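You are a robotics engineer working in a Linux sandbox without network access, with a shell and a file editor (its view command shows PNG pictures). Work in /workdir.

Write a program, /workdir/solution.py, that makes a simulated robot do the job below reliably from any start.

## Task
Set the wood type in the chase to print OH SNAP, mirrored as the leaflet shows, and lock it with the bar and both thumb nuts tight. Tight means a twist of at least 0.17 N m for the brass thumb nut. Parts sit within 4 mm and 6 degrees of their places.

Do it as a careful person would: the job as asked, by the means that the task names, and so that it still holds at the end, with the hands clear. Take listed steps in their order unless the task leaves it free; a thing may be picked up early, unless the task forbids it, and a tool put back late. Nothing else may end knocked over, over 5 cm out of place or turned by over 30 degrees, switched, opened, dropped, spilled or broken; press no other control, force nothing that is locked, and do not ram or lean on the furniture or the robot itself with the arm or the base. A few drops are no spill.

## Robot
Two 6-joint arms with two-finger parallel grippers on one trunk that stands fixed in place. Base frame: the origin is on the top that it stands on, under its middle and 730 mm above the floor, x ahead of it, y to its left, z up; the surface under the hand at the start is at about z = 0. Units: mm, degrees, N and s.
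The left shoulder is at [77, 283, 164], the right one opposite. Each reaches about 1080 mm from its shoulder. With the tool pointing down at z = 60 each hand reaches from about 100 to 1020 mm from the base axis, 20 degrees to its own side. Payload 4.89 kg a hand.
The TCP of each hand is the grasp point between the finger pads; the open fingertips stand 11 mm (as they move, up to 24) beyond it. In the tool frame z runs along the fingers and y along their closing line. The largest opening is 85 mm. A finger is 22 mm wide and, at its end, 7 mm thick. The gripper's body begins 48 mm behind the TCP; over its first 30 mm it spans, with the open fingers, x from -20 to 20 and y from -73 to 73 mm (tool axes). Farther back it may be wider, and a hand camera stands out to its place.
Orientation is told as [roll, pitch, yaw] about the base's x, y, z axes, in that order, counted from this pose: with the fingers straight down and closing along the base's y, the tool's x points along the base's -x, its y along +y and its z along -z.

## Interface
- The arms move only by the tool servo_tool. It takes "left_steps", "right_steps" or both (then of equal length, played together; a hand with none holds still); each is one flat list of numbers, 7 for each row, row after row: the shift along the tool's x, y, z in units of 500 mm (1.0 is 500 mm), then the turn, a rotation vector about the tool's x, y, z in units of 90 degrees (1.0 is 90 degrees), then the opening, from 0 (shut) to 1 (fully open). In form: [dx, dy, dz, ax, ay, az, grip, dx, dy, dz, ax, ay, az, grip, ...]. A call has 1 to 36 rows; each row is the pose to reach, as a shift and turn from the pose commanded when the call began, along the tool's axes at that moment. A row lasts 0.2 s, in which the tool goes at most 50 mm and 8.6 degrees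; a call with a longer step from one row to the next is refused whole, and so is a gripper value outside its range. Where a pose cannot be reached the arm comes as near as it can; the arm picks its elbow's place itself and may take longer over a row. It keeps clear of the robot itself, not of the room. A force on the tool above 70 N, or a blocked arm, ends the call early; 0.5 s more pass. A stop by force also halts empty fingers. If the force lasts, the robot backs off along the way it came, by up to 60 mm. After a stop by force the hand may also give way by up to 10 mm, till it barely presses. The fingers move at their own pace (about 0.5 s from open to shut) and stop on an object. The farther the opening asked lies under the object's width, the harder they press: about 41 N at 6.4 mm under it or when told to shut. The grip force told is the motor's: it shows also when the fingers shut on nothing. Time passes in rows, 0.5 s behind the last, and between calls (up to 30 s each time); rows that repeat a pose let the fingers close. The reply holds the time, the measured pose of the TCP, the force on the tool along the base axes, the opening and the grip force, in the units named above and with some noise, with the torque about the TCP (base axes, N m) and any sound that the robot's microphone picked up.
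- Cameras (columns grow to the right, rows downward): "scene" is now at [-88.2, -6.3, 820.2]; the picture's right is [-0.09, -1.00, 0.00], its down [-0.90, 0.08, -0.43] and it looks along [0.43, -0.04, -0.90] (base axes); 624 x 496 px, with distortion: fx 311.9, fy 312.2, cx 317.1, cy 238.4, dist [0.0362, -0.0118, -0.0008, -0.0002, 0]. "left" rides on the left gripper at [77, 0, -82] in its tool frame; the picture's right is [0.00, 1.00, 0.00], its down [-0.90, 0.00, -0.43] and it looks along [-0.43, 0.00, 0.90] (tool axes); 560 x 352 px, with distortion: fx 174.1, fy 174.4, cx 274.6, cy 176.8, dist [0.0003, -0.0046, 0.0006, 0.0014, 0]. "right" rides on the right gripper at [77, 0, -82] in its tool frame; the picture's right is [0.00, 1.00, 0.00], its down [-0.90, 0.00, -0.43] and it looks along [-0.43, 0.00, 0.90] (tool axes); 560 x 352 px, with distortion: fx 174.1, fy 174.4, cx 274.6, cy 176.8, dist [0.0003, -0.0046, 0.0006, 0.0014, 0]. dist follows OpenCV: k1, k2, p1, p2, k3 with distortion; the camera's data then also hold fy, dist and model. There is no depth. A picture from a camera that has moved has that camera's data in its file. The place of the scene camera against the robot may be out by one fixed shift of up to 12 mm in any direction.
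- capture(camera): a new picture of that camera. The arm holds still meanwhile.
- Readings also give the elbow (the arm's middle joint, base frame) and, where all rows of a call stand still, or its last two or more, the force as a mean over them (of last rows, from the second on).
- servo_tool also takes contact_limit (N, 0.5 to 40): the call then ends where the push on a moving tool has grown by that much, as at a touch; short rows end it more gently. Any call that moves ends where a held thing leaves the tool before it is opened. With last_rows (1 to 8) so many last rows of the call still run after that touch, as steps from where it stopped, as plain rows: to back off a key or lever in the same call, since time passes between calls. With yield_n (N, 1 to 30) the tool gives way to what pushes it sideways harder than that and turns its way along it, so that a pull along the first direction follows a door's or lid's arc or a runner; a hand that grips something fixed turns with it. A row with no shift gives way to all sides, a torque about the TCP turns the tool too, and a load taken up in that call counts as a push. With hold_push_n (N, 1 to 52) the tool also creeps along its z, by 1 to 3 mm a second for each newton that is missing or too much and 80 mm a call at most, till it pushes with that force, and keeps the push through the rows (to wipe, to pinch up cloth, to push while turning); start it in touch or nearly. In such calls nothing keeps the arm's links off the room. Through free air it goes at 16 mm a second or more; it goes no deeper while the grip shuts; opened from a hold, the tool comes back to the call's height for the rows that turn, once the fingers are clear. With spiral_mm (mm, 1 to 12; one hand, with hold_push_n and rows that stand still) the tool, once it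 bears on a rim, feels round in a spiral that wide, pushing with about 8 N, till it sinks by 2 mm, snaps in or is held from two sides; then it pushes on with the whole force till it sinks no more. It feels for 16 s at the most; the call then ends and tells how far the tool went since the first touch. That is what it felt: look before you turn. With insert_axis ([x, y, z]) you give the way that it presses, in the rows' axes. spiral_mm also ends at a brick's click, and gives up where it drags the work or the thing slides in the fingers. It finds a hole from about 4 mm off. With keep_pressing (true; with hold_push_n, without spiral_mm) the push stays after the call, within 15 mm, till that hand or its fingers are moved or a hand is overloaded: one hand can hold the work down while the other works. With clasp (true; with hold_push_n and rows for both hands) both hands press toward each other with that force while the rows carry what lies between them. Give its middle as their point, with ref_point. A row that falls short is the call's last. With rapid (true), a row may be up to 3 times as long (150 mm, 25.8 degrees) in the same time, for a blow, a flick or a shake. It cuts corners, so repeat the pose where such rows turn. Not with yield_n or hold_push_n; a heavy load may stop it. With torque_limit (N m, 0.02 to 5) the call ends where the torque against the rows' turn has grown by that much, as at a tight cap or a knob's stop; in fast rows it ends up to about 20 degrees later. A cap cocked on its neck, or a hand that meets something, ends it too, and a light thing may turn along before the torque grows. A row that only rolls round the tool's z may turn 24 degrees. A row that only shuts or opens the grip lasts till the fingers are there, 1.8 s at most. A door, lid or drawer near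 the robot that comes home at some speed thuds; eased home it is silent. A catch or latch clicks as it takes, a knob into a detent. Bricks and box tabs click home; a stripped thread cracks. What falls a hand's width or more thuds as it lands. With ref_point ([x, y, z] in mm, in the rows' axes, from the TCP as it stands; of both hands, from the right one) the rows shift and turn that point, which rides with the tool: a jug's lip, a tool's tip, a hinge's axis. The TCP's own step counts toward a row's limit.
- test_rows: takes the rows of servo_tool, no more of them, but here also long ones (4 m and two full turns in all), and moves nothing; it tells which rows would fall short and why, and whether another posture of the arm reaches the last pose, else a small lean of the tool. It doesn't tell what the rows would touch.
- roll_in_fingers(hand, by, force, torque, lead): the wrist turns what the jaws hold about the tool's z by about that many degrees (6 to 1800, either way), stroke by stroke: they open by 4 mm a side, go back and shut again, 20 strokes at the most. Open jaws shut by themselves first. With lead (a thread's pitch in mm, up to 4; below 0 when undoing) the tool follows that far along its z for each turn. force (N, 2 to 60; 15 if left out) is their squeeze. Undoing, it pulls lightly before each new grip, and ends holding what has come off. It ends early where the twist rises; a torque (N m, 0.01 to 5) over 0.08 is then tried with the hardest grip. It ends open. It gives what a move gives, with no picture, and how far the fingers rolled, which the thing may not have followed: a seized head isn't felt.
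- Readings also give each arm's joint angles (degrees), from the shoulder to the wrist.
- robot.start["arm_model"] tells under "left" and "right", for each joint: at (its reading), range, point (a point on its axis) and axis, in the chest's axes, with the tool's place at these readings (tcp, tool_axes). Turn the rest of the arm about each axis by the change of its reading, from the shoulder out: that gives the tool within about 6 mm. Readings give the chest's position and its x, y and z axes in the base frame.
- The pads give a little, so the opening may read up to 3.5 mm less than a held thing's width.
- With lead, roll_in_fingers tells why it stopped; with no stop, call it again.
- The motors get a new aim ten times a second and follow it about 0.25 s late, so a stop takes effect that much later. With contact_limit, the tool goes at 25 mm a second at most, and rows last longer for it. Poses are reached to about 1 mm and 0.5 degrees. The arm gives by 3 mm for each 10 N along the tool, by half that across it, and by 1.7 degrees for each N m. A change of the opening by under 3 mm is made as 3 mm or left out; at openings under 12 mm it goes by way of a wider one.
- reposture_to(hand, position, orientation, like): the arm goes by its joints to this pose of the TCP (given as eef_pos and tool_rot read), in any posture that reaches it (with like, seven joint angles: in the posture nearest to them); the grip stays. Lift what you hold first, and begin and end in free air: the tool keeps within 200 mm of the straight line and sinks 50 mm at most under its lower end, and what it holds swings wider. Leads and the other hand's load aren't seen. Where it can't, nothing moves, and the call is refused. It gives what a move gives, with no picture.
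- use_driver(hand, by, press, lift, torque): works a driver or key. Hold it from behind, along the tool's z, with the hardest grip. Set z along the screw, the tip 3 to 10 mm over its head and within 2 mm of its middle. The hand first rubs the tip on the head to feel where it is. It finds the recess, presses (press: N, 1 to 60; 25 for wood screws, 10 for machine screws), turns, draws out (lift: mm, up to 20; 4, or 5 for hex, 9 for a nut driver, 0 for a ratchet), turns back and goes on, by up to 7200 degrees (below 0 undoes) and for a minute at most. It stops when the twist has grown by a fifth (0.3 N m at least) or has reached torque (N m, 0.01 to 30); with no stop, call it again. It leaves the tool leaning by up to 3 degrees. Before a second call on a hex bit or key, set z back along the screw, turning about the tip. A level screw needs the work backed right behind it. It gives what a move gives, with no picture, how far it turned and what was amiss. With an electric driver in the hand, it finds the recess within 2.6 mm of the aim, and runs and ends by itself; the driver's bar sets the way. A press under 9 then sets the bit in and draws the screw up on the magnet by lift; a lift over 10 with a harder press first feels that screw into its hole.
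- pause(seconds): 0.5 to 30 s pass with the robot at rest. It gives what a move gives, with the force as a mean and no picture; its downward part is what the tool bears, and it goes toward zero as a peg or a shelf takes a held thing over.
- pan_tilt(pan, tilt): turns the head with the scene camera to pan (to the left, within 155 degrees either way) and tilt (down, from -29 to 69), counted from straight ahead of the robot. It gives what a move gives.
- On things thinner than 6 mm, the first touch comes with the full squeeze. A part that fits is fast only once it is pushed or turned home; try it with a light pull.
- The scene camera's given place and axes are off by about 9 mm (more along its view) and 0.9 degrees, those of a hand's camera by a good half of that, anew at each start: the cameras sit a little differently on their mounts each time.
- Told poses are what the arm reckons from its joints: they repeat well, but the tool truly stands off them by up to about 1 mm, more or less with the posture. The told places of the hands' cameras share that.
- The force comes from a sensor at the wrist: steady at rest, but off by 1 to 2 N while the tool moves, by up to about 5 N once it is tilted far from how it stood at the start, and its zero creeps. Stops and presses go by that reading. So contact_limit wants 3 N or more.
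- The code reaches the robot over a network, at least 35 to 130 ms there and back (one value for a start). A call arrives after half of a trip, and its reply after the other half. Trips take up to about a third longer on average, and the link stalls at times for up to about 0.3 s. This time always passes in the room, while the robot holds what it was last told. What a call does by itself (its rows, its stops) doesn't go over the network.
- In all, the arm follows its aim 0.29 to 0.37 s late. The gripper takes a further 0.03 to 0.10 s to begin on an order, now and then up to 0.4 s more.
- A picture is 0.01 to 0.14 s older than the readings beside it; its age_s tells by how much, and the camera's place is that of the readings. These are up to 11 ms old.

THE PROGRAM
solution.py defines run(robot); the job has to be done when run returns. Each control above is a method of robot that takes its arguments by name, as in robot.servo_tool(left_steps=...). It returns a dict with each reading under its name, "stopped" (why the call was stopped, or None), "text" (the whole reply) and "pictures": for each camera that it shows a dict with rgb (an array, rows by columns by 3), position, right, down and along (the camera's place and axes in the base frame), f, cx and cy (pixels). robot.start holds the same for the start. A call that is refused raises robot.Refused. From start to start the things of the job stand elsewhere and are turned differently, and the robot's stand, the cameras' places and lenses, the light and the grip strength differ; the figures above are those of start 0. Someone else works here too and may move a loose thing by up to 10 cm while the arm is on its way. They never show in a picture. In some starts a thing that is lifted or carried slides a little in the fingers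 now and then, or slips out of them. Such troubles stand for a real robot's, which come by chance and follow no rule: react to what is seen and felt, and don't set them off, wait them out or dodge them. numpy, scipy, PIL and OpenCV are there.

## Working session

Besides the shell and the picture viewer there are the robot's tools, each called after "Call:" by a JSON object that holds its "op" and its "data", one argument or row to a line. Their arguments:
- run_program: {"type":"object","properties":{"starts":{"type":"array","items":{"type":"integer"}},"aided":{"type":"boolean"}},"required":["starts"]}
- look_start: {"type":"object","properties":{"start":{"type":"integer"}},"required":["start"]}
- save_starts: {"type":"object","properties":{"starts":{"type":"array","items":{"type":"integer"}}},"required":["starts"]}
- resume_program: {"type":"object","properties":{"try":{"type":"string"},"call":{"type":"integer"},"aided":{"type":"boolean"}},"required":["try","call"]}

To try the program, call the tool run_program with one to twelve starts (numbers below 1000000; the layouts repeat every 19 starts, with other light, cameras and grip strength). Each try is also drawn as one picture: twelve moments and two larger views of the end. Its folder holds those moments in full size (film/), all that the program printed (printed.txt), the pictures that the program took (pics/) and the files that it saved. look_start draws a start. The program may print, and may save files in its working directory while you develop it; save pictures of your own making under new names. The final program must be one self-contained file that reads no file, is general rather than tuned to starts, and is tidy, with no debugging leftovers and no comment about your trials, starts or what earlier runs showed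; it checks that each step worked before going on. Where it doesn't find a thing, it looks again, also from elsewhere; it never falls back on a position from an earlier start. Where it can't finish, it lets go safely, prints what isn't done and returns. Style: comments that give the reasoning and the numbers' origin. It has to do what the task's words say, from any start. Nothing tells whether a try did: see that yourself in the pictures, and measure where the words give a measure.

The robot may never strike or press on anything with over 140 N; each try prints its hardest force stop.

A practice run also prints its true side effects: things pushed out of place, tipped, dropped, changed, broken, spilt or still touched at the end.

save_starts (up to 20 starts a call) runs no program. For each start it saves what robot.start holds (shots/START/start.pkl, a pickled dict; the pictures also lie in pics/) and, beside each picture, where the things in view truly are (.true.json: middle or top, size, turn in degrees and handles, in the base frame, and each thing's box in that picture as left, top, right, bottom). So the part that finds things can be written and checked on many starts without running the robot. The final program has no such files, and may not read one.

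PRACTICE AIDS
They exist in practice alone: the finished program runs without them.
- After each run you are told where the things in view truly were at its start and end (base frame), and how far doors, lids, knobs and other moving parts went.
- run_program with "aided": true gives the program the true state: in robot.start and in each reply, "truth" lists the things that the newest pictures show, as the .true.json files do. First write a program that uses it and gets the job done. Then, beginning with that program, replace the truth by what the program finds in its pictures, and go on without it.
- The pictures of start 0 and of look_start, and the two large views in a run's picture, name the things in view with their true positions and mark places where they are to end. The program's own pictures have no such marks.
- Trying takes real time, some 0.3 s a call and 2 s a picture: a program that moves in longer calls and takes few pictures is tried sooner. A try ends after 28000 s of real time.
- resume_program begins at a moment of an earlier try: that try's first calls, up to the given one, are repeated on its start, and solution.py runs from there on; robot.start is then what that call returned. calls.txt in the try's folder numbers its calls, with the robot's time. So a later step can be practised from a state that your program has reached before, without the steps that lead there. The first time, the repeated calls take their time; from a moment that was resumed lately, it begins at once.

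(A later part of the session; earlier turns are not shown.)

```bash
cd /workdir && cat src/a_head.py src/b_robot.py src/c_hand.py
```

```text
"""Set OH SNAP! in the printing chase as the leaflet shows, and lock it up."""
import collections
import contextlib
import functools
import itertools

import cv2
import numpy as np
from scipy import sparse
from scipy.spatial.transform import Rotation

# Units: mm, degrees, N.  A pose is a 4x4 matrix in the base frame.

X, Y, Z = np.eye(3)


class Trouble(Exception):
    """A step that cannot be done."""


class Setback(Exception):
    """A step that went wrong and may be tried again."""


def pose(shift=(0, 0, 0), turn=(0, 0, 0)):
    """Pose from a shift and a rotation vector."""
    T = np.eye(4)
    T[:3, :3] = cv2.Rodrigues(np.radians(np.array(turn, float)))[0]
    T[:3, 3] = shift
    return T


def frame(x, y, z, origin):
    return np.vstack([np.column_stack([x, y, z, origin]), [0, 0, 0, 1]])


def inv(T):
    return frame(*T[:3, :3], -T[:3, 3] @ T[:3, :3])


def apply(T, points):
    """Points (n, 3) carried by one pose or by a stack of poses."""
    return points @ np.swapaxes(T[..., :3, :3], -1, -2) + T[..., None, :3, 3]


def turn_of(T):
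    return Rotation.from_matrix(T[..., :3, :3]).as_rotvec(degrees=True)


def shifted(T, by):
    return pose(by) @ T


def norm(v):
    return np.linalg.norm(v, axis=-1)


def unit(v):
    return v / np.maximum(norm(v), 1e-9)[..., None]


def angle(a, b):
    return np.degrees(np.arccos(np.clip((unit(a) * unit(b)).sum(-1), -1, 1)))


def wrap(degrees):
    return (degrees + 180) % 360 - 180


def grid(*axes):
    return np.stack(np.meshgrid(*axes, indexing='ij'), -1).reshape(-1, len(axes))


def corners(low, high):
    return grid(*zip(low, high)).astype(float)


# ------------------------------------------------------------ the robot's shape

SIDES = {'left': 1, 'right': -1}
DOWN = pose(turn=180 * Y)                 # the tool at roll = pitch = yaw = 0
CAMERA = pose((77, 0, -82), (0, 0, 90)) @ pose(turn=-25.5 * X)   # nominal mount
FULL_GAP = 85.0
# Link lengths and joint ranges as arm_model gives them, the ranges 5 degrees in.
BASE, UPPER, FORE, ASIDE, WRIST, TOOL = (60, 420, 164), 425, 392, 134, 100, 242
LOWEST = np.array([-165, -90, 12, -61, 15, -170])
HIGHEST = np.array([165, 107, 159, 268, 165, 170])
# Capsules round base, shoulder, upper arm, elbow, forearm, three wrist links,
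# knuckles, two fingers and camera; then the foot and pole of the head's mast.
RADII = np.array([62, 60, 50, 55, 38, 40, 40, 40, 20, 10, 10, 22])
MAST = np.array([[[0, 0, 0], [0, 0, 25]], [[-55, 0, 70], [50, 0, 60]], [[-55, 0, 70], [-55, 0, 900]]], float)
MAST_RADII = np.array([45, 25, 30])
# Columns (x, y, radius) that a load must keep out of: an arm's foot overhangs the table, and the mast.
COLUMNS = np.array([[*BASE[:2], 105], [BASE[0], -BASE[1], 105], [0, 0, 50]])


def tool_pose(position, yaw=0.0, lean=(0, 0, 0)):
    """Fingers down, turned by yaw, then leant by a rotation vector in the tool's axes."""
    return pose(position, yaw * Z) @ DOWN @ pose(turn=lean)


def fingertip(gap):
    """Reach of the fingertips beyond the TCP: 11 mm when open, 24 mm near shut,
    because each finger swings on a 57.5 mm link."""
    return np.sqrt(57.5 ** 2 - (gap / 2 - 5.7) ** 2) - 33


def hand_hulls(gap):
    """The hand as convex pieces in tool axes (sizes from pictures of one hand
    taken by the other)."""
    g, t = gap / 2, fingertip(gap)
    finger = [corners((-11, g, t - 8), (11, g + 7, t)),
              corners((-11, g, t - 41), (11, g + 12, t - 8)),
              np.vstack([corners((-14, g + 2, t - 56), (14, g + 34, t - 46)),
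                         corners((-14, g + 2, t - 41), (14, g + 14, t - 41))]),
              np.vstack([corners((-18, g + 2, t - 56), (18, g + 34, t - 56)),
                         corners((-20, 5, -85), (20, 72, -75))])]
    return finger + [piece * [1, -1, 1] for piece in finger] + [
        corners((-20, -35, -100), (20, 35, -50)),       # palm
        corners((-55, -38, -130), (38, 38, -82)),       # body
        corners((60, -22, -122), (101, 22, -82))]       # camera


@functools.lru_cache(None)
def hand_points(gap):
    """Corners of the hand's pieces, with points between them; densest on the fingertips."""
    points = []
    for k, piece in enumerate(hand_hulls(gap)):
        for t in (0, 0.25, 0.5) if k in (0, 4) else (0, 0.5):
            points.append((t * piece[:, None] + (1 - t) * piece[None]).reshape(-1, 3))
    return np.unique(np.round(np.vstack(points), 1), axis=0)


def posture(side, poses):
    """Joint angles (nan out of reach) and capsule ends for a stack of tool poses,
    with the elbow up and the wrist as at the start."""
    s = SIDES[side]
    base = np.array(BASE) * [1, s, 1.0]
    x, y, z, p = (poses[:, :3, k] for k in range(4))
    wrist = p - TOOL * z
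    w = wrist - base
    with np.errstate(invalid='ignore'):
        heading = np.arctan2(w[:, 1], w[:, 0]) + s * np.arcsin(ASIDE / norm(w[:, :2]))
        out = np.outer(np.cos(heading), X) + np.outer(np.sin(heading), Y)
        inward = s * np.cross(out, Z)
        link = unit(np.cross(z, -s * inward))
        v = w - WRIST * link
        far, up = (v * out).sum(1), v[:, 2]
        bend = np.arccos((far ** 2 + up ** 2 - UPPER ** 2 - FORE ** 2) / (2 * UPPER * FORE))
    lift = np.arctan2(far, up) - np.arctan2(FORE * np.sin(bend), UPPER + FORE * np.cos(bend))
    joints = np.degrees(np.stack([
        -s * heading, lift, bend, lift + bend - np.arctan2(-link[:, 2], (link * out).sum(1)),
        np.arccos((z * inward).sum(1)), -s * np.arctan2((y * link).sum(1), -(x * link).sum(1))], 1))
    elbow = base + UPPER * (np.sin(lift)[:, None] * out + np.outer(np.cos(lift), Z))
    knuckle = wrist - WRIST * link - ASIDE * inward
    b = base + 0 * p
    arm = [(b - 150 * Z, b + 20 * Z), (b + 38 * inward, b + 158 * inward),
           (b + 138 * inward, elbow + 138 * inward), (elbow + 27 * inward, elbow + 147 * inward),
           (elbow + 7 * inward, knuckle + 7 * inward), (knuckle - 13 * inward, knuckle + 127 * inward),
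           (wrist - WRIST * link, wrist), (wrist - 20 * z, p - 110 * z)]
    hand = apply(poses, np.array([[0, -55, -60], [0, 55, -60], [0, 50, -30], [0, 48, 5], [0, -50, -30],
                                  [0, -48, 5], [40, 0, -115], [82, 0, -100.0]]))
    return joints, np.concatenate([np.transpose(arm, (2, 0, 1, 3)), hand.reshape(-1, 4, 2, 3)], 1)


def capsule_gaps(ends, radii, others, other_radii):
    """For each of a stack of capsule sets, the least gap to another set."""
    a, u = ends[:, :, None, 0], ends[:, :, None, 1] - ends[:, :, None, 0]
    b, v = others[..., None, :, 0, :], others[..., None, :, 1, :] - others[..., None, :, 0, :]
    near = b + v / 2
    for _ in range(4):                     # project to and fro between the two axes
        mine = a + u * np.clip(((near - a) * u).sum(-1) / (u * u).sum(-1), 0, 1)[..., None]
        near = b + v * np.clip(((mine - b) * v).sum(-1) / (v * v).sum(-1), 0, 1)[..., None]
    return (norm(mine - near) - radii[:, None] - other_radii).min((1, 2))


def robot_gaps(side, poses, other_arm):
    """Room between an arm and the rest of the robot at each pose; -1 out of reach."""
    joints, ends = posture(side, poses)
    gaps = np.minimum.reduce([
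        capsule_gaps(ends[:, 1:], RADII[1:], other_arm, RADII),
        capsule_gaps(ends[:, 2:], RADII[2:], MAST, MAST_RADII) + 15,   # the mast needs less room
        capsule_gaps(ends[:, 5:], RADII[5:], ends[:, :3], RADII[:3])])
    return np.where(((joints > LOWEST) & (joints < HIGHEST)).all(1), gaps, -1), joints, ends


def box_gaps(points, boxes):
    """Signed distance from points (..., 3) to the nearest of some boxes (pose, half size), up to 80."""
    flat = points.reshape(-1, 3)
    gaps = np.full(len(flat), 80.0)
    x, y, z = flat.T.copy()
    for T, half in boxes:
        (a, b, c), (u, v, w) = T[:3, 3], np.abs(T[:3, :3]) @ half + 80
        near = np.nonzero((np.abs(z - c) < w) & (np.abs(y - b) < v) & (np.abs(x - a) < u))[0]
        q = np.abs((flat[near] - T[:3, 3]) @ T[:3, :3]) - half
        gaps[near] = np.minimum(gaps[near], norm(np.maximum(q, 0)) + np.minimum(q.max(-1), 0))
    return gaps.reshape(points.shape[:-1])


def room_gaps(side, poses, points, boxes):
    """Room between the boxes and an arm with these points on its tool, at each pose."""
    links = np.nan_to_num(posture(side, poses)[1][:, 3:8], nan=1000)
    along = links[:, :, :1] + np.linspace(0, 1, 5)[:, None] * (links[:, :, 1:] - links[:, :, :1])
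    return np.minimum((box_gaps(along, boxes).min(2) - RADII[3:8]).min(1),
                      box_gaps(apply(poses, points), boxes).min(1))


def column_gaps(points):
    """How far a set of points (..., n, 3) keeps from each of the columns."""
    return (norm(points[..., None, :2] - COLUMNS[:, :2]) - COLUMNS[:, 2]).min(-2)


def lean_and_yaw(side, T):
    """Split a tool pose into a lean (base axes) and a yaw.  The yaw is counted
    round from the arm's heading, so that blending it never passes the wrist's stop."""
    lean = unit(np.cross(-Z, T[:3, 2])) * angle(-Z, T[:3, 2])
    yaw = turn_of(pose(turn=-lean) @ T @ DOWN)[2]
    joints = posture(side, T[None])[0][0]
    guess = np.nan_to_num(SIDES[side] * (joints[5] - joints[0]))
    return lean, guess + wrap(yaw - guess)


def blend(side, start, stops, step=40.0):
    """Poses from start through the stops, at most step mm and 7.5 degrees apart."""
    poses = []
    for end in stops:
        (lean0, yaw0), (lean1, yaw1) = lean_and_yaw(side, start), lean_and_yaw(side, end)
        way = end[:3, 3] - start[:3, 3]
        n = int(max(norm(way) / step, (abs(yaw1 - yaw0) + norm(lean1 - lean0)) / 7.5)) + 1
        for t in np.arange(1, n + 1) / n:
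            poses.append(pose(start[:3, 3] + t * way, lean0 + t * (lean1 - lean0))
                         @ pose(turn=(yaw0 + t * (yaw1 - yaw0)) * Z) @ DOWN)
        start = end
    return np.array(poses)


class Hand:
    """One arm: plays poses as rows and keeps the pose commanded (aim) and read (told)."""

    def __init__(self, robot, side):
        self.robot, self.side = robot, side
        self.read(robot.start)
        self.aim = self.told
        self.opening = min(self.gap, FULL_GAP)
        self.mount = np.eye(4)             # how the camera really sits on its mount
        self.heading = None                # where it is parked; None while it works
        self.held, self.grasp = None, None     # a thing, and its pose in the tool's axes

    def read(self, reply):
        self.told = pose(reply[self.side + '_eef_pos'])
        self.told[:3, :3] = Rotation.from_euler(
            'xyz', reply[self.side + '_tool_rot'], degrees=True).as_matrix() @ DOWN[:3, :3]
        self.gap = reply[self.side + '_finger_gap']
        self.force = np.array(reply[self.side + '_force'])
        self.torque = np.array(reply[self.side + '_torque'])

    def rows(self, poses):
        steps = inv(self.aim) @ np.array(poses)
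        turns = turn_of(steps)
        for before, turn in zip(turns, turns[1:]):         # count on past half a turn
            if norm(turn - before) > 180:
                turn -= 360 * unit(turn)
        rows = np.column_stack([steps[:, :3, 3] / 500, turns / 90, np.full(len(steps), self.opening / FULL_GAP)])
        return {self.side + '_steps': rows.ravel().tolist()}

    def calls(self, poses):
        """Cut poses into calls of at most 36 rows and under half a turn each."""
        start, part, turned = self.aim, [], 0
        for T in poses:
            step = norm(turn_of(inv(start) @ T))
            if len(part) == 36 or turned + step > 170:
                yield part
                part, turned = [], 0
            start, part, turned = T, part + [T], turned + step
        yield part

    def can_play(self, poses):
        """Ask the robot itself whether it would follow these poses."""
        sample = np.unique(np.linspace(0, len(poses) - 1, 36).astype(int))
        try:
            text = self.robot.test_rows(**self.rows(poses[sample]))['text']
            if 'fall short' in text: log('test', text[:40], text[text.find('('):][:150])  # dbg
            return 'fall short' not in text
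        except self.robot.Refused:         # too long to be tested
            return True

    def play(self, poses, opening=None, **options):
        """Run the poses; returns why the motion was stopped, or None."""
        if opening is not None:
            self.opening = float(np.clip(opening, 0, FULL_GAP))
        for part in list(self.calls(poses)):
            reply = self.robot.servo_tool(**self.rows(part), **options)
            self.read(reply)
            off = inv(part[-1]) @ self.told
            if reply['stopped'] or norm(off[:3, 3]) > 5 or norm(turn_of(off)) > 3:
                self.aim = self.told
                if 'as was asked' not in str(reply['stopped']): log('stop', self.side, reply['stopped'], off[:3, 3], self.force, self.told[:3, 3])  # dbg
                if self.held and 'left the tool' in str(reply['stopped']):
                    raise Setback('the %s slipped out' % self.held.name)
                return reply['stopped'] or 'fell short'
            # Rows count from the pose commanded, which is not told after a stop; the
            # readings scatter round it by 0.3 mm, so let them correct it gradually.
            self.aim = part[-1] @ pose(0.25 * off[:3, 3], 0.25 * turn_of(off)) if norm(self.force) < 6 else part[-1]
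        return None

    def move(self, goal, step=40.0, **options):
        """Straight to the goal; the last row is repeated so that the arm settles."""
        poses = list(blend(self.side, self.aim, [goal], step))
        return self.play(poses + poses[-1:], **options)

    def feel(self, goal):
        """Creep toward the goal; True if something was met.  The limit is well over
        the 2 N that the sensor errs by, and 6 mm a second keeps the overshoot small."""
        return bool(self.move(goal, step=1.2, contact_limit=5))

    def grip(self, opening):
        self.play([self.aim] * 4, opening)

    def roll(self, by, **options):
        """Turn what is held stroke by stroke; returns why that was stopped, or None."""
        reply = self.robot.roll_in_fingers(hand=self.side, by=float(by), **options)
        self.read(reply)
        self.aim, self.opening = self.told, self.gap
        log('roll', by, reply.get('fingers rolled'), reply['stopped'], self.told[:3, 3], self.gap)  # dbg
        return reply['stopped']

    def held_width(self):
        return 2 * self.held.shape.half @ np.abs(self.grasp[1, :3]).round()

    def holds(self):
        """Whether the jaws still stand on the thing: empty, they shut 10 mm further."""
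        return -6.5 < self.gap - self.held_width() < 6.5

    def arm(self):
        return posture(self.side, self.told[None])[1][0]

    def load(self):
        """Points on what is held, in tool axes."""
        return apply(self.grasp, self.held.shape.edges[::3, :3])

    def parked(self, heading):
        """Folded up high and turned outward by heading, out of the other arm's way."""
        s = SIDES[self.side]
        return pose(np.array(BASE) * [1, s, 0], s * heading * Z) @ tool_pose((380, -s * ASIDE, 380))
```

```bash
cd /workdir && cat src/d_vision.py src/e_parts.py
```

```text
# ---------------------------------------------------------------------- vision

def sample(image, uv, how=cv2.INTER_LINEAR):
    """Image values at a 2-D array of pixel positions."""
    uv = uv.astype(np.float32)
    return cv2.remap(image, uv[..., 0], uv[..., 1], how, borderMode=cv2.BORDER_REPLICATE)


def blur(image, sigma):
    return cv2.GaussianBlur(image, (0, 0), sigma)


class View:
    """One picture, the camera's pose, and which pixels the robot itself hides."""

    def __init__(self, picture, hand=None, links=(), margin=4):
        self.rgb, self.hand, self.links = np.asarray(picture['rgb']), hand, links
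        self.logs = np.log(blur(self.rgb.astype(np.float32), 0.5) + 4)
        self.focal = np.array([picture['f'], picture.get('fy', picture['f'])])
        self.centre = np.array([picture['cx'], picture['cy']])
        self.dist = picture.get('dist', np.zeros(5))
        self.size = np.array(self.rgb.shape[1::-1])
        # A hand camera's pose is reckoned from the TCP, so that what is seen
        # and what is commanded share one frame.
        self.tool, self.gap = (hand.told, hand.gap) if hand else (None, None)
        self.fixed = frame(picture['right'], picture['down'], picture['along'], picture['position'])
        self.mask(margin)

    @property
    def pose(self):
        return self.tool @ CAMERA @ self.hand.mount if self.hand else self.fixed

    @property
    def eye(self):
        return self.pose[:3, 3]

    def project(self, points):
        """Pixels of points (..., 3); points behind or far beside the lens land far outside."""
        T = self.pose
        q = (points - T[:3, 3]) @ T[:3, :3]
        xy = q[..., :2] / np.maximum(q[..., 2:], 1e-3)
        xy = xy * np.minimum(1, 2.4 / np.maximum(norm(xy), 1e-9))[..., None]
        x, y = xy[..., 0], xy[..., 1]
        r2 = x * x + y * y
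        k1, k2, p1, p2, k3 = self.dist
        gain = 1 + r2 * (k1 + r2 * (k2 + r2 * k3))
        uv = np.stack([x * gain + 2 * p1 * x * y + p2 * (r2 + 2 * x * x),
                       y * gain + p1 * (r2 + 2 * y * y) + 2 * p2 * x * y], -1)
        return uv * self.focal + self.centre

    def mask(self, margin):
        """Mark the robot's own hand (grown by margin pixels), links and mast."""
        hidden = np.zeros(self.size[::-1], np.uint8)

        def cover(points):
            cv2.fillConvexPoly(hidden, cv2.convexHull(self.project(points).astype(np.int32)), 1)

        if self.hand:
            for piece in hand_hulls(self.gap)[:-2]:
                cover(apply(self.tool, piece))
            hidden[:] = cv2.dilate(hidden, np.ones((2 * margin + 1,) * 2, np.uint8))
        ball = unit(grid(*[(-1, -0.4, 0.4, 1)] * 3))
        for (a, b), radius in self.links:
            for t in np.linspace(0, 1, int(norm(b - a) / 30) + 2):
                middle = a + t * (b - a)
                if (middle - self.eye) @ self.pose[:3, 2] > 0.5 * radius:
                    cover(middle + ball * (radius + 12))
        self.hidden = hidden > 0

    def shows(self, uv):
        inside = ((uv > 4) & (uv < self.size - 5)).all(-1)
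        u, v = np.moveaxis(np.clip(uv, 0, self.size - 1).astype(int), -1, 0)
        return inside & ~self.hidden[v, u]

    def tints(self, uv):
        """log(red / green) and log(green / blue), which shadows hardly change."""
        return -np.diff(sample(self.logs, uv), axis=-1)

    def woodiness(self, uv):
        """High on type wood, low on a letter, which is darker or, where it glints, greyer."""
        return sample(self.logs, uv) @ np.float32([1, 1, -1])


RIDGE, FOOT, MARK = range(3)
# What makes each material stand out: type wood and brass are yellower than table
# and board, the spacer is redder, and steel is neither warm nor blue.
YELLOW, RED, GREY = (lambda t: t[..., 1]), (lambda t: t[..., 0]), (lambda t: -np.abs(t.sum(-1) + 0.03))


class Shape:
    """A rigid thing as short pieces of edge, each between two faces.  A RIDGE is seen
    if either face is, a FOOT only if both are, and a MARK (the outline of a letter
    or hole) if the first is.  size is a ridge's rounding or a letter's relief."""

    def __init__(self, name, size, tint=YELLOW):
        self.name, self.half, self.tint = name, np.array(size) / 2, tint
        self.edges = np.zeros((0, 12))     # place, two normals, kind, size, length
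        self.letter = None                 # of a block: a picture of its face
        self.solids = []                   # (low, high) boxes that hide edges behind them

    def line(self, a, b, first, second, kind=RIDGE, size=0.0, spacing=3.0):
        a, b = np.array(a, float), np.array(b, float)
        n = max(1, round(norm(b - a) / spacing))
        places = a + np.outer((np.arange(n) + 0.7) / (n + 0.4), b - a)
        rest = [*first, *second, kind, size, norm(b - a) / n]
        self.edges = np.vstack([self.edges, np.hstack([places, np.tile(rest, (n, 1))])])

    def box(self, low, high, **options):
        ends, axes = np.array([low, high], float), np.eye(3)
        for k, (i, j) in enumerate([(1, 2), (0, 2), (0, 1)]):
            for s, t in itertools.product((0, 1), repeat=2):
                a = ends[0].copy()
                a[i], a[j] = ends[s, i], ends[t, j]
                self.line(a, a + axes[k] * (ends[1] - ends[0]),
                          axes[i] * (2 * s - 1), axes[j] * (2 * t - 1), **options)

    def outline(self, points, z, face=1, **options):
        """A closed outline in a face that looks up (1) or down (-1); the solid is to its left."""
        for a, b in zip(points, np.roll(points, -1, 0)):
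            self.line([*a, z], [*b, z], face * Z, unit(np.cross([*(b - a), 0], Z)), **options)

    def ring(self, x, radius, z, n, **options):
        """A circle in the top or bottom face, as n tangents."""
        t = np.arange(n) * 2 * np.pi / n
        points = radius / np.cos(np.pi / n) * np.column_stack([np.cos(t), np.sin(t)]) + [x, 0]
        self.outline(points, z, np.sign(z), spacing=np.inf, **options)

    def depth(self, poses):
        """How far the shape reaches below its middle."""
        return -apply(poses, self.edges[:, :3])[..., 2].min(-1) + poses[..., 2, 3]

    def seen_from(self, eyes):
        """For eyes (..., 3) in the shape's axes: where each piece appears, the way out
        across it, its apparent length (0 if unseen), and whether it is on the contour."""
        place, first, second = self.edges[:, 0:3], self.edges[:, 3:6], self.edges[:, 6:9]
        kind, size = self.edges[:, 9:11].T
        ridge, mark = kind == RIDGE, kind == MARK
        ray = unit(eyes[..., None, :] - place)
        a, b = (ray * first).sum(-1), (ray * second).sum(-1)
        across = np.cross(np.cross(first, second), ray)
        length = norm(across) * self.edges[:, 11]
        across = unit(across)
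        across *= np.sign((across * (second + ridge[:, None] * first)).sum(-1))[..., None]
        seen = np.where(ridge, np.maximum(a, b) > 0.1, (a > 0.2) & (mark | (b > 0)))
        contour = ridge & (np.minimum(a, b) < 0.1)
        rounded = np.where(contour[..., None], across, unit(first + second)) - first - second
        # A letter's wall is as dark as its face, so where the wall shows, its foot is the outline.
        inset = np.where(ridge[:, None], rounded, -first * (b > 0)[..., None])
        return place + size[:, None] * inset, across, length * seen, contour


class Thing:
    """A shape at a pose; sure once the pictures leave no doubt what it is."""

    def __init__(self, shape, T):
        self.shape, self.name, self.pose = shape, shape.name, T
        self.sure, self.inspected, self.score = False, False, 0.0
        self.place = None                  # where it belongs in the chase, once it is set

    def doubt(self):
        self.sure = self.inspected = False

    @property
    def at(self):
        return self.pose[:3, 3]

    def upright_type(self):
        return self.shape.letter is not None and self.pose[2, 2] > 0.7

    def box(self):
        return self.pose, self.shape.half

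    def covers(self, cells, margin):
        """Which cells lie under the thing, or within margin of it."""
        return box_gaps(cells * [1, 1, 0] + self.at * Z, [self.box()]) < margin


def behind(points, eye, low, high):
    """Which points a box (a little shrunk, so as to spare its own edges) hides from the eye."""
    way = eye - points + 1e-9
    a, b = (low + 0.5 - points) / way, (high - 0.5 - points) / way
    enter, leave = np.minimum(a, b).max(-1), np.maximum(a, b).min(-1)
    return (enter < leave) & (leave > 0) & (enter < 1)


def visible_edges(thing, view, others=()):
    """The thing's edge pieces in the picture: place and way across in space,
    pixel, normal, pixels per mm across."""
    eye = apply(inv(thing.pose), view.eye[None])[0]
    place, across, length, _ = thing.shape.seen_from(eye)
    seen = length > 0
    for low, high in thing.shape.solids:
        seen &= ~behind(place, eye, low, high)
    along = np.cross(thing.shape.edges[:, 3:6], thing.shape.edges[:, 6:9]) @ thing.pose[:3, :3].T
    place, across = apply(thing.pose, place), across @ thing.pose[:3, :3].T
    for T, half in others:
        local = apply(inv(T), np.vstack([place, view.eye]))
        seen &= ~behind(local[:-1], local[-1], -half - 2, half + 2)
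    uv, ahead, aside = view.project(np.stack([place, place + 0.1 * along, place + 0.1 * across]))
    normal = unit((ahead - uv) @ [[0, 1], [-1, 0]])
    scale = ((aside - uv) * normal).sum(-1) * 10
    normal *= np.sign(scale)[:, None]
    seen &= view.shows(uv) & (np.abs(scale) > 0.1)
    return [a[seen] for a in (place, across, uv, normal, np.abs(scale))]


def nearest_edges(image, uv, normal, reach):
    """Offset along each normal to the strongest colour step close by, and its strength."""
    t = np.arange(-reach - 1, reach + 1.1, 0.5)
    line = uv[:, None] + normal[:, None] * t[:, None]
    beside = (normal @ [[0, 1], [-1, 0]])[:, None]
    profile = sum(sample(image, line + k * beside, cv2.INTER_CUBIC).astype(float) for k in (-1, 0, 1)) / 3
    step = norm(profile[:, 2:] - profile[:, :-2]) / (profile.mean((1, 2))[:, None] + 30)
    t = t[1:-1]
    best = np.clip((step * np.exp(-0.5 * (t / reach) ** 2)).argmax(1), 1, len(t) - 2)
    before, peak, after = (step[np.arange(len(uv)), best + k] for k in (-1, 0, 1))
    fine = np.clip(0.5 * (before - after) / np.minimum(before - 2 * peak + after, -1e-9), -1, 1)
    return t[best] + 0.5 * fine, np.where(peak >= np.maximum(before, after), peak, 0)


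def fit(thing, views, spread, reaches=(4, 3, 2, 1.5, 1.5), others=(), mount=None, axes=None):
    """Move a thing (and, if given, the camera mount of a hand) till its edges lie on
    those in the pictures.  spread says how far it may be from where it stands, as
    three shifts and three turns along axes (the base's by default).
    Returns the share of its edges that were found within 0.8 pixel."""
    axes = np.eye(3) if axes is None else axes
    prior = np.r_[spread, [6, 6, 6, 1, 1, 1] if mount else [1e-6] * 6] ** -2.0
    moved, share = np.zeros(12), 0.0
    for reach in reaches:
        rows, offsets, strengths = [], [], []
        for view in views:
            place, across, uv, normal, scale = visible_edges(thing, view, others)
            if len(uv):
                offset, strength = nearest_edges(view.rgb, uv, normal, reach)
                lens = view.pose[:3, :3]
                rows.append(scale[:, None] * np.hstack([
                    across @ axes, np.radians(np.cross(place - thing.at, across)) @ axes,
                    -across @ lens, -np.radians(np.cross(place - view.eye, across)) @ lens]))
                offsets.append(offset)
                strengths.append(strength)
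        if not rows:
            return 0.0
        J, offset, strength = np.vstack(rows), np.concatenate(offsets), np.concatenate(strengths)
        trust = np.clip((strength - 0.03) / 0.1, 0, 1)     # grain alone makes steps of about 0.03
        step = np.zeros(12)
        for width in (reach / 2, reach / 3, reach / 4, reach / 4):
            weight = trust / (1 + ((offset - J @ step) / width) ** 2)
            step = np.linalg.solve((J.T * weight) @ J + np.diag(prior), (J.T * weight) @ offset - prior * moved)
        moved += step
        thing.pose = pose(thing.at + axes @ step[:3], axes @ step[3:6]) @ shifted(thing.pose, -thing.at)
        if mount:
            mount.mount = mount.mount @ pose(step[6:9], step[9:])
        share = np.mean((trust > 0.2) & (np.abs(offset - J @ step) < 0.8))
    return share


# ------------------------------------------------------------------- the parts
# Sizes are measured from close pictures.  A part's axes are those of the chase
# when it is set: x to the robot's right, y away from the robot, z up.

BOARD_TOP, PLATE_TOP, RAIL = 11.0, 21.0, 12.0
BOARD_HALF = np.array([390, 155])
POCKET = 59.0                              # half the width between the side rails
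PIN, PIN_TOP = (40.1, 6.0), 9.0
STUD, STUD_TOP = (86.2, -49.1), 21.3
SHOULDER, FACE = 9.5, 11.5                 # top of a block's body and of its letter


def arc(x, y, rx, ry, start, end):
    t = np.radians(np.linspace(start, end, 25))
    return np.column_stack([x + rx * np.cos(t), y + ry * np.sin(t)])


def upright(x):
    return [(x, -14.4), (x, 14.4)]


def level(left, right, y):
    return [(left, y), (right, y)]


def snow_strokes():
    twig = np.array([[(0, 0), (12.6, 0)], [(7, 0), (11, 3.6)], [(7, 0), (11, -3.6)]]) @ [1, 1j]
    return [np.column_stack([s.real, s.imag]) for k in range(6) for s in twig * np.exp(1j * np.pi * k / 3)]


# Each block's width, its pen width and its mirrored letter as strokes.  Strokes of
# two points end square, longer ones round.  E and T are spare type, known only
# so that they are not mistaken for other letters.
TYPE = {
    'gingerbread man': (30, 5.2, [[(-10.2, 2.5), (0, 2.5), (10.2, 2.5)], arc(0, 9.9, 2.1, 2.1, 0, 360),
                                  arc(0, 0.5, 2.4, 4, 0, 360), [(-6.3, -11.7), (-2, -4), (2, -4), (6.3, -11.7)],
                                  level(-3, 3, 0)]),
    'O': (26, 5.2, [arc(0, 0, 8.4, 11.8, 0, 360)]),
    'H': (25, 5.2, [upright(-7.9), upright(7.9), level(-8, 8, 0)]),
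    'snowflake': (32, 2.4, snow_strokes()),
    'S': (23, 5.2, [np.vstack([arc(0, 5.9, 6.9, 5.9, 160, -90), arc(0, -5.9, 6.9, 5.9, 90, 340)])]),
    'N': (26, 5.2, [upright(-8.4), upright(8.4), [(-8.2, -12), (8.2, 12)]]),
    'A': (27, 5.2, [[(-9.2, -12), (0, 12), (9.2, -12)], level(-6, 6, -5.4)]),
    'P': (24, 5.2, [upright(7.4), np.vstack([(7, 11.8), arc(-0.6, 5.3, 6.6, 6.5, 90, 270), (7, -1.2)])]),
    '!': (14, 5.2, [[(0, -5), (0, 14.4)], [(0, -11.7)] * 3]),
    'E': (22, 5.2, [upright(6.4), level(-9, 9, 11.8), level(-5.7, 9, 0), level(-9, 9, -11.8)]),
    'T': (22, 5.2, [upright(0), level(-9, 9, 11.8)])}
HALF_TURN_ALIKE = ('O', 'H', 'snowflake', 'S', 'N', 'spacer', 'bar', 'nut')


def letter_picture(pen, strokes):
    """A letter drawn at 10 pixels per mm, with its middle at pixel 200."""
    picture = np.zeros((401, 401), np.uint8)
    for stroke in strokes:
        points = np.array(stroke, float) * 10 + 200
            side = unit(b - a) @ [[0, 1], [-1, 0]] * pen * 5
            cv2.fillConvexPoly(picture, np.rint([a + side, b + side, b - side, a - side]).astype(np.int32), 1)
        for point in np.rint(points).astype(int).tolist() * (len(points) > 2):
            cv2.circle(picture, point, round(pen * 5), 1, -1)
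    return picture


def make_block(name):
    width, pen, strokes = TYPE[name]
    block = Shape(name, (width, 34, 2 * FACE))
    block.box((-width / 2, -17, -FACE), (width / 2, 17, SHOULDER))
    block.letter = letter_picture(pen, strokes)
    for contour in cv2.findContours(block.letter, cv2.RETR_LIST, cv2.CHAIN_APPROX_NONE)[0]:
        points = (cv2.approxPolyDP(contour, 3, True)[::-1, 0] - 200) / 10
        block.outline(points, FACE, kind=MARK, size=FACE - SHOULDER)
    return block


def make_strip(name, size, hole_at, hole, tint):
    strip = Shape(name, size, tint)
    strip.box(-strip.half, strip.half, spacing=4)
    for x, face in itertools.product((-hole_at, hole_at), (-1, 1)):
        strip.ring(x, hole / 2, face * strip.half[2], 8, kind=MARK)
    return strip


def make_nut():
    nut = Shape('nut', (24, 24, 10))
    for face in (-1, 1):
        nut.ring(0, 11.8, 5 * face, 20)
        nut.ring(0, 3.2, 5 * face, 8, kind=MARK)
    return nut


def make_chase():
    chase = Shape('chase', (220, 140, 20), GREY)
    inner, outer, front, back, rear = POCKET, 71, -37.2, 50.8, 62.6
    chase.solids += [np.array(box, float) for box in (
        ((-outer, back, 0), (outer, rear, RAIL)), ((inner, front, 0), (outer, rear, RAIL)),
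        ((-outer, front, 0), (-inner, rear, RAIL)))]
    chase.outline(np.array([(-110, -70), (110, -70), (110, 70), (-110, 70.0)]), 0, size=0.8, spacing=6)
    rails = np.array([(inner, front), (outer, front), (outer, rear), (-outer, rear),
                      (-outer, front), (-inner, front), (-inner, back), (inner, back)], float)
    chase.outline(rails, RAIL, size=0.8, spacing=5)
    chase.outline(rails, 0, kind=FOOT, spacing=5)
    return chase


CHASE, BOARD = make_chase(), Shape('board', (*(2 * BOARD_HALF), 0))
SHAPES = {name: make_block(name) for name in TYPE}
SHAPES.update(spacer=make_strip('spacer', (115, 18, 12), PIN[0], 6.5, RED),
              bar=make_strip('bar', (200, 22, 12), STUD[0], 6.8, GREY), nut=make_nut())
SMALL = [SHAPES[name] for name in (*TYPE, 'nut')]


def row(names, y, gap=0.4):
    """Places for a line of type, set from the right rail leftward as the leaflet shows.
    The last block goes in the middle of what room is left."""
    places, edge = [], POCKET
    for name in names:
        half = SHAPES[name].half[0]
        x = (edge - POCKET) / 2 if name == names[-1] else edge - gap - half
        places.append((name, pose((x, y, FACE))))
        edge = x - half
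    return places


# The leaflet's steps in their order, with each part's place in the chase.  The
# first line stands midway between spacer and back rail, the second against the spacer.
STEPS = [('spacer', pose((0, PIN[1], 6))),
         *row(('gingerbread man', 'O', 'H', 'snowflake'), 32.9),
         *row(('S', 'N', 'A', 'P', '!'), PIN[1] - 26),
         ('bar', pose((0, STUD[1], 6))),
         ('nut', pose((STUD[0], STUD[1], 17))), ('nut', pose((-STUD[0], STUD[1], 17)))]
```

```bash
cd /workdir && cat src/f_find.py
```

```text
# ------------------------------------------------------------- finding things

def edge_scores(shapes, poses, views, at, shifts, smoothing):
    """How much of a shape's edges the pictures show, less a third of all its edges, in mm
    per picture; for each shape, each of its poses (all near at) and each shift."""
    reach = int(max(norm(s.half) for s in shapes) * 1.3 + norm(shifts).max() + 8)
    n = 2 * reach + 1
    scores = [np.zeros((len(P), len(shifts))) for P in poses]
    trust = np.array([norm(view.eye - at) for view in views]) ** -3
    for view, share in zip(views, trust / trust.sum()):
        # Resample at 1 pixel per mm on a plane that faces the camera, so that
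        # shifting the shape only shifts its picture.
        along = unit(at - view.eye)
        right = unit(np.cross(along, view.pose[:3, 1]))
        plane = np.array([np.cross(along, right), right])
        uv = view.project(at + (grid(range(n), range(n)) - reach).reshape(n, n, 2) @ plane)

        def slope(image, clear):
            """As a complex number of size under 1: steps steeper than clear all count alike."""
            g = np.dstack(np.gradient(blur(image, smoothing))) @ [1, 1j]
            return g / np.hypot(abs(g), clear)

        # The tint falls across a contour, woodiness rises out of a letter, and the
        # brightness steps either way (hence the square) across any edge of the body.
        field = np.dstack([slope(shapes[0].tint(view.tints(uv)), 0.025), slope(view.woodiness(uv), 0.08),
                           slope(sample(view.logs, uv)[..., 1], 0.025) ** 2, np.ones((n, n))])
        field = (field * view.shows(uv)[..., None]).astype(np.complex64).ravel()
        steps = np.rint(shifts @ plane.T).astype(int) @ [4 * n, 4]
        for shape, P, score in zip(shapes, poses, scores):
            turns = P[:, :3, :3]
            place, across, length, contour = shape.seen_from(np.einsum('ni,nij->nj', view.eye - P[:, :3, 3], turns))
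            k, e = np.nonzero(length)
            ray = np.einsum('nij,nj->ni', turns[k], place[k, e]) + P[k, :3, 3] - view.eye
            pixel = np.rint(ray @ plane.T * (norm(at - view.eye) / (ray @ along))[:, None]) + reach
            pixels, which = np.unique(np.clip(pixel, 0, n - 1).astype(int) @ [4 * n, 4], return_inverse=True)
            column, used = 4 * which[:, None] + np.arange(4), (pixels[:, None] + np.arange(4)).ravel()
            out = np.einsum('nij,nj->ni', turns[k], across[k, e]) @ plane.T @ [1, -1j]
            tinted, letter = contour[k, e], ((shape.edges[:, 9] == MARK) & (shape.edges[:, 10] > 0))[e]
            weight = length[k, e, None] * np.column_stack([
                -0.7 * out * tinted, out * letter, 0.6 * out ** 2 * ~letter,
                -np.where(letter, 1, 0.6 + 0.7 * tinted) / 3])
            table = sparse.csr_matrix((weight.astype(np.complex64).ravel(), column.ravel(),
                                       4 * np.searchsorted(k, np.arange(len(P) + 1))), (len(P), len(used)))
            score += (table @ field.take(used[:, None] + steps, mode='wrap')).real * share
    return scores


def edge_score(thing, views):
    return edge_scores([thing.shape], [thing.pose[None]], views, thing.at, np.zeros((1, 3)), 0.8)[0].item()


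def nudge(thing, views, shifts, turns):
    """Give a thing the best of some small shifts and turns, as a start for a close fit."""
    poses = np.array([pose(thing.at, turn) @ shifted(thing.pose, -thing.at) for turn in turns])
    scores = edge_scores([thing.shape], [poses], views, thing.at, shifts, 1.2)[0]
    scores -= norm(shifts) + norm(turns)[:, None] / 2      # in doubt, stay put
    k, j = np.unravel_index(scores.argmax(), scores.shape)
    thing.pose = shifted(poses[k], shifts[j])


def letter_match(thing, views):
    """Correlation of a block's face with its letter in the views that face it best; nan if none does."""
    if thing.name not in TYPE:
        return 1.0
    face = grid(np.arange(1 - thing.shape.half[0], thing.shape.half[0] - 0.9), np.arange(-16, 16.1), [FACE - 0.5])
    pixels = np.rint(face[:, :2] * 10 + 200).astype(int)
    letter = blur(thing.shape.letter.astype(np.float32), 9)[pixels[:, 1], pixels[:, 0]]
    matches = []
    for view in views:
        uv = view.project(apply(thing.pose, face))
        if angle(view.eye - thing.at, thing.pose[:3, 2]) < 66 and view.shows(uv).mean() > 0.9:
            matches.append(-np.corrcoef(letter, view.woodiness(uv[None])[0])[0, 1])
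    return np.mean(sorted(matches)[-2:]) if matches else np.nan


def resting_poses(shape, at, yaws, board, chase, tipped):
    """Ways for a shape to rest at a spot: on any face, level, over the board's edge or tipped in the chase."""
    long = shape.half[0] > 30
    local = apply(inv(board.pose), at[None])[0, :2]
    outside = np.abs(local) - BOARD_HALF
    near = 27 + long * shape.half[0] * np.abs(pose(turn=np.mean(yaws) * Z)[:3, 0] @ board.pose[:3, :2])
    rests = [(0 * Z, 0)] * int(outside.max() > -5) + [(0 * Z, BOARD_TOP)] * int(outside.max() < 5)
    if (np.abs(apply(inv(chase.pose), at[None])[0, :2]) < chase.shape.half[:2] + 5).all():
        rests += [(0 * Z, PLATE_TOP + height) for height in (0, RAIL, 2 * FACE)]
        rests += [(s * tilt * axis, PLATE_TOP + height) for tilt in ((6, 20) if long else (15, 32))
                  for axis in chase.pose[:3, :2].T for s in (1, -1) for height in (0, RAIL)] * tipped
    for k in np.nonzero(np.abs(outside) < near)[0]:
        edge = np.cross(Z, board.pose[:3, k]) * np.sign(local[k])
        rests += [(tilt * edge, 0) for tilt in (range(3, 36, 3) if long else (14, 23, 32))]
    faces = [0 * X, 90 * X]
    if shape.name in TYPE:
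        faces += [-90 * X, 90 * Y, -90 * Y, 180 * X]
    turns = np.array([pose(turn=yaw * Z) @ pose(turn=face) for face in faces for yaw in yaws])
    poses = []
    for tilt, ground in rests:
        P = pose(at, tilt) @ turns
        P[:, 2, 3] = ground + shape.depth(P)
        poses.append(P)
    return np.vstack(poses)


def alike(one, other):
    """Whether two things are of one kind and turned the same way, as far as can be told."""
    if one.name != other.name or one.name not in TYPE:
        return one.name == other.name and abs(one.pose[:3, 2] @ other.pose[:3, 2]) > 0.9
    up = one.pose[:3, 1] @ other.pose[:3, 1]
    return one.pose[:3, 2] @ other.pose[:3, 2] > 0.9 and (abs(up) if one.name in HALF_TURN_ALIKE else up) > 0.9


def settle(thing, board, chase):
    """Lay a thing exactly flat where it can only be lying flat, on the board or beside it."""
    outline = apply(thing.pose, np.vstack([0 * X, thing.shape.edges[:, :3]]))
    outside = (np.abs(apply(inv(board.pose), outline)[:, :2]) - BOARD_HALF).max(1)
    up = thing.pose[:3, :3] @ np.rint(thing.pose[2, :3])
    if angle(up, Z) < 10 and (outside[0] < -3 or outside.min() > 0) and not chase.covers(outline, 0).any():
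        flat = pose(thing.at, unit(np.cross(up, Z)) * angle(up, Z)) @ shifted(thing.pose, -thing.at)
        flat[2, 3] = BOARD_TOP * (outside[0] < 0) + thing.shape.depth(flat)
        if abs(flat[2, 3] - thing.at[2]) < 4:
            thing.pose = flat


def identify(at, shapes, views, board, chase, yaws=range(0, 360, 10)):
    """The shape and pose that best explain what the views show within 12 mm of a spot, or None."""
    views = sorted((v for v in views if v.shows(v.project(at))), key=lambda v: norm(v.eye - at))[:4]
    if not views:
        return None
    shifts = grid(range(-12, 13, 2), range(-12, 13, 2), [0])
    shifts = shifts[norm(shifts) < 13]
    poses = [resting_poses(shape, at, yaws, board, chase, len(shapes) == 1) for shape in shapes]
    showing, hiding = [], []
    for shape, P, score in zip(shapes, poses, edge_scores(shapes, poses, views, at, shifts, 1.5)):
        # A letter scores low till it is fitted closely, so the best guesses that
        # show it go on to the fit whatever those that hide it have scored.
        shown = (P[:, :3, 2] @ unit(np.array([v.eye for v in views]) - at).T).max(1) > 0.4
        for some, guesses in ((shown, showing), (~shown, hiding)):
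            chosen = []
            for k in np.nonzero(some)[0][np.argsort(-score.max(1)[some])][:12]:
                guess = Thing(shape, shifted(P[k], shifts[score[k].argmax()]))
                guess.score = score[k].max()
                if len(chosen) < 2 and not any(alike(guess, other) for other in chosen):
                    chosen.append(guess)
            guesses += chosen
    guesses = sorted(showing, key=lambda g: -g.score)[:12] + sorted(hiding, key=lambda g: -g.score)[:4]
    slab = shifted(board.pose, -8 * Z), np.r_[BOARD_HALF - 2, 5]
    for guess in guesses:
        fit(guess, views, (5, 5, 3, 5, 5, 5), (3, 3, 2, 1.5, 1.5), [slab])
        guess.score = edge_score(guess, views)
    best = max(guesses, key=lambda guess: guess.score)
    lead = best.score - max([guess.score for guess in guesses if not alike(guess, best)], default=0)
    settle(best, board, chase)
    share = fit(best, views, (2, 2, 0.4, 0.3, 0.3, 3), (2, 1.5, 1.5), [slab])
    best.sure = lead > 5 and share > 0.4 and letter_match(best, views) > 0.7
    best.lead, best.share, best.match = lead, share, letter_match(best, views)  # dbg
    return best if best.score > 15 else None


def opened(mask, cells):
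    disc = cv2.getStructuringElement(cv2.MORPH_ELLIPSE, (cells, cells))
    return cv2.morphologyEx(mask.astype(np.uint8), cv2.MORPH_OPEN, disc) > 0


def patches(mask):
    """The connected patches of a mask, largest first."""
    _, labels, stats, _ = cv2.connectedComponentsWithStats(mask.astype(np.uint8))
    return [labels == 1 + k for k in np.argsort(-stats[1:, cv2.CC_STAT_AREA])[:12]]


def rectangle(points, z):
    """Pose and size of the least rectangle round some points, with x along its
    long side and y away from the robot."""
    middle, size, turn = cv2.minAreaRect(points[:, :2].astype(np.float32))
    return pose((*middle, z), ((turn + 90 * (size[1] > size[0])) % 180 - 180) * Z), np.sort(size)[::-1]


def tints_at(cells, views):
    """The tints that each view shows at some cells, and where they count."""
    tints, known = [], []
    for view in views:
        uv, ray = view.project(cells), view.eye - cells
        tints.append(view.tints(uv))
        known.append(view.shows(uv) & (ray[..., 2] > 0.4 * norm(ray)) & (norm(ray) < (450 if view.hand else 2000)))
    return np.array(tints), np.array(known)


def median(values, known):
    """Median over the views, so that what stands above a cell drops out; 0 where none saw it."""
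    count = known.sum(0)
    ranked = np.sort(np.where(known, values, np.inf), 0)
    return np.where(count > 0, np.take_along_axis(ranked, (count[None] - 1) // 2, 0)[0], 0)


def find_board(views, z):
    """The blue board, and the chase as the large gap in it (or None), in a level cut at z."""
    x, y = np.arange(0, 900, 2.0), np.arange(-800, 800, 2.0)
    cells = grid(x, y, [z]).reshape(len(x), len(y), 3)
    tints, known = tints_at(cells, views)
    # Red over blue is about -0.45 on the board, 0 on steel and 0.45 on the table.
    blue = patches(opened(cv2.medianBlur((median(tints.sum(-1), known) < -0.22).astype(np.uint8), 5), 3))
    if not blue or blue[0].sum() < 5000:
        return None, None
    board = Thing(BOARD, rectangle(cells[blue[0]], BOARD_TOP)[0])
    hull = np.zeros(blue[0].shape, np.uint8)
    cv2.fillConvexPoly(hull, cv2.convexHull(cv2.findNonZero(blue[0].astype(np.uint8))), 1)
    for gap in patches(opened((hull > 0) & ~blue[0] & known.any(0), 35)):
        T, size = rectangle(cells[gap], PLATE_TOP)
        if np.abs(size - 2 * CHASE.half[:2]).max() < 35:
            return board, Thing(CHASE, T)
    return board, None


class Plan:
    """The work area from above at 2 mm per cell, sorted by colour."""

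    def __init__(self, views, board, chase):
        x, y = np.arange(-500, 501, 2.0), np.arange(-300, 281, 2.0)
        self.local = grid(x, y, [0]).reshape(len(x), len(y), 3)
        outside = (np.abs(self.local[..., :2]) - BOARD_HALF).max(-1)
        on_chase = chase.covers(apply(board.pose, self.local), 2)
        # 5 mm over the ground, but level with the board's edge so that the edge stays sharp.
        self.local[..., 2] = np.clip(-outside / 4, 5 - BOARD_TOP, 5) + on_chase * (PLATE_TOP - BOARD_TOP)
        self.cells = apply(board.pose, self.local)
        tints, known = tints_at(self.cells, views)
        # Each camera has its own colour cast: count tints from the table's.
        table = (outside > 0) & (self.local[..., 1] < BOARD_HALF[1])
        for hand in {view.hand for view in views}:
            own = np.array([view.hand is hand for view in views])
            tints[own] -= np.median(tints[own][known[own] & table], 0)
        warmth = median(tints.sum(-1), known)
        blue, steel = np.median(warmth[outside < 0]), np.median(warmth[chase.covers(self.cells, 0) & (warmth < -0.2)])
        self.red = median(RED(tints), known) > 0.3
        self.grey = (np.abs(warmth - steel) < 0.4 * (steel - blue)) & ~chase.covers(self.cells, 6)
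        # The table's own tints scatter by 0.03.
        self.odd = known.any(0) & np.select(
            [chase.covers(self.cells, 6), outside < 0],
            [warmth > steel / 2, warmth > (blue + steel) / 2], median(norm(tints), known) > 0.08)


def leaflet_box(board, left, right, front):
    """A box round the leaflet, which is 265 high and leans back by 20 degrees; its foot is given in the board's axes."""
    half = np.array([(right - left) / 2 + 2, 60, 141])
    return board.pose @ pose(((left + right) / 2, front, -BOARD_TOP), -20 * X) @ pose(half * [0, 1, 1]), half


def find_leaflet(plan, board):
    """The box of the large grey sheet that stands behind the board, or None."""
    sheets = patches(opened(plan.grey & (plan.local[..., 1] > BOARD_HALF[1] + 8), 5))
    if not sheets or sheets[0].sum() < 2000:
        return None
    foot = plan.local[sheets[0]]
    front = np.percentile(foot[:, 1], 0.5)
    return leaflet_box(board, *np.percentile(foot[foot[:, 1] < front + 14, 0], (0.5, 99.5)), front)


def find_things(plan, views, board, chase, leaflet, fixed):
    """Everything that lies about besides the leaflet and the fixed things."""
    T, half = leaflet
    x, y, _ = np.moveaxis(plan.local - (inv(board.pose) @ T @ pose(half * [0, -1, -1]))[:3, 3], -1, 0)
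    done = (y > -3) & (np.abs(x) < half[0] + 2 + np.maximum(y - 40, 0) / 2)    # seen aslant, it hides more further back
    for thing in fixed:
        done |= thing.covers(plan.cells, 14)
    things = []
    for name, mask in (('spacer', plan.red), ('bar', plan.grey)):
        shape = SHAPES[name]
        for patch in patches(opened(mask & ~done, 5)):
            T, size = rectangle(plan.cells[patch], 15)
            if abs(size[0] / shape.half[0] - 2) < 0.5 and size[1] < 60:
                thing = identify(T[:3, 3], [shape], views, board, chase, turn_of(T)[2] + np.arange(-4, 5, 2))
                if thing:
                    things.append(thing)
                    done |= thing.covers(plan.cells, 6)
                    break
    rest = opened(cv2.medianBlur((plan.odd & ~done).astype(np.uint8), 3), 5)
    while True:
        depth = blur(cv2.distanceTransform((rest & ~done).astype(np.uint8), cv2.DIST_L2, 5), 2)
        if depth.max() < 2.3:              # the narrowest block gives 3 cells
            return things
        at = plan.cells[np.unravel_index(depth.argmax(), depth.shape)] + 8 * Z
        thing = identify(at, SMALL, views, board, chase)
        done |= norm(plan.cells - at) < 18
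        if thing and all(norm(thing.at - other.at) > 14 for other in things + fixed):
            things.append(thing)
            done |= thing.covers(plan.cells, 10)
```

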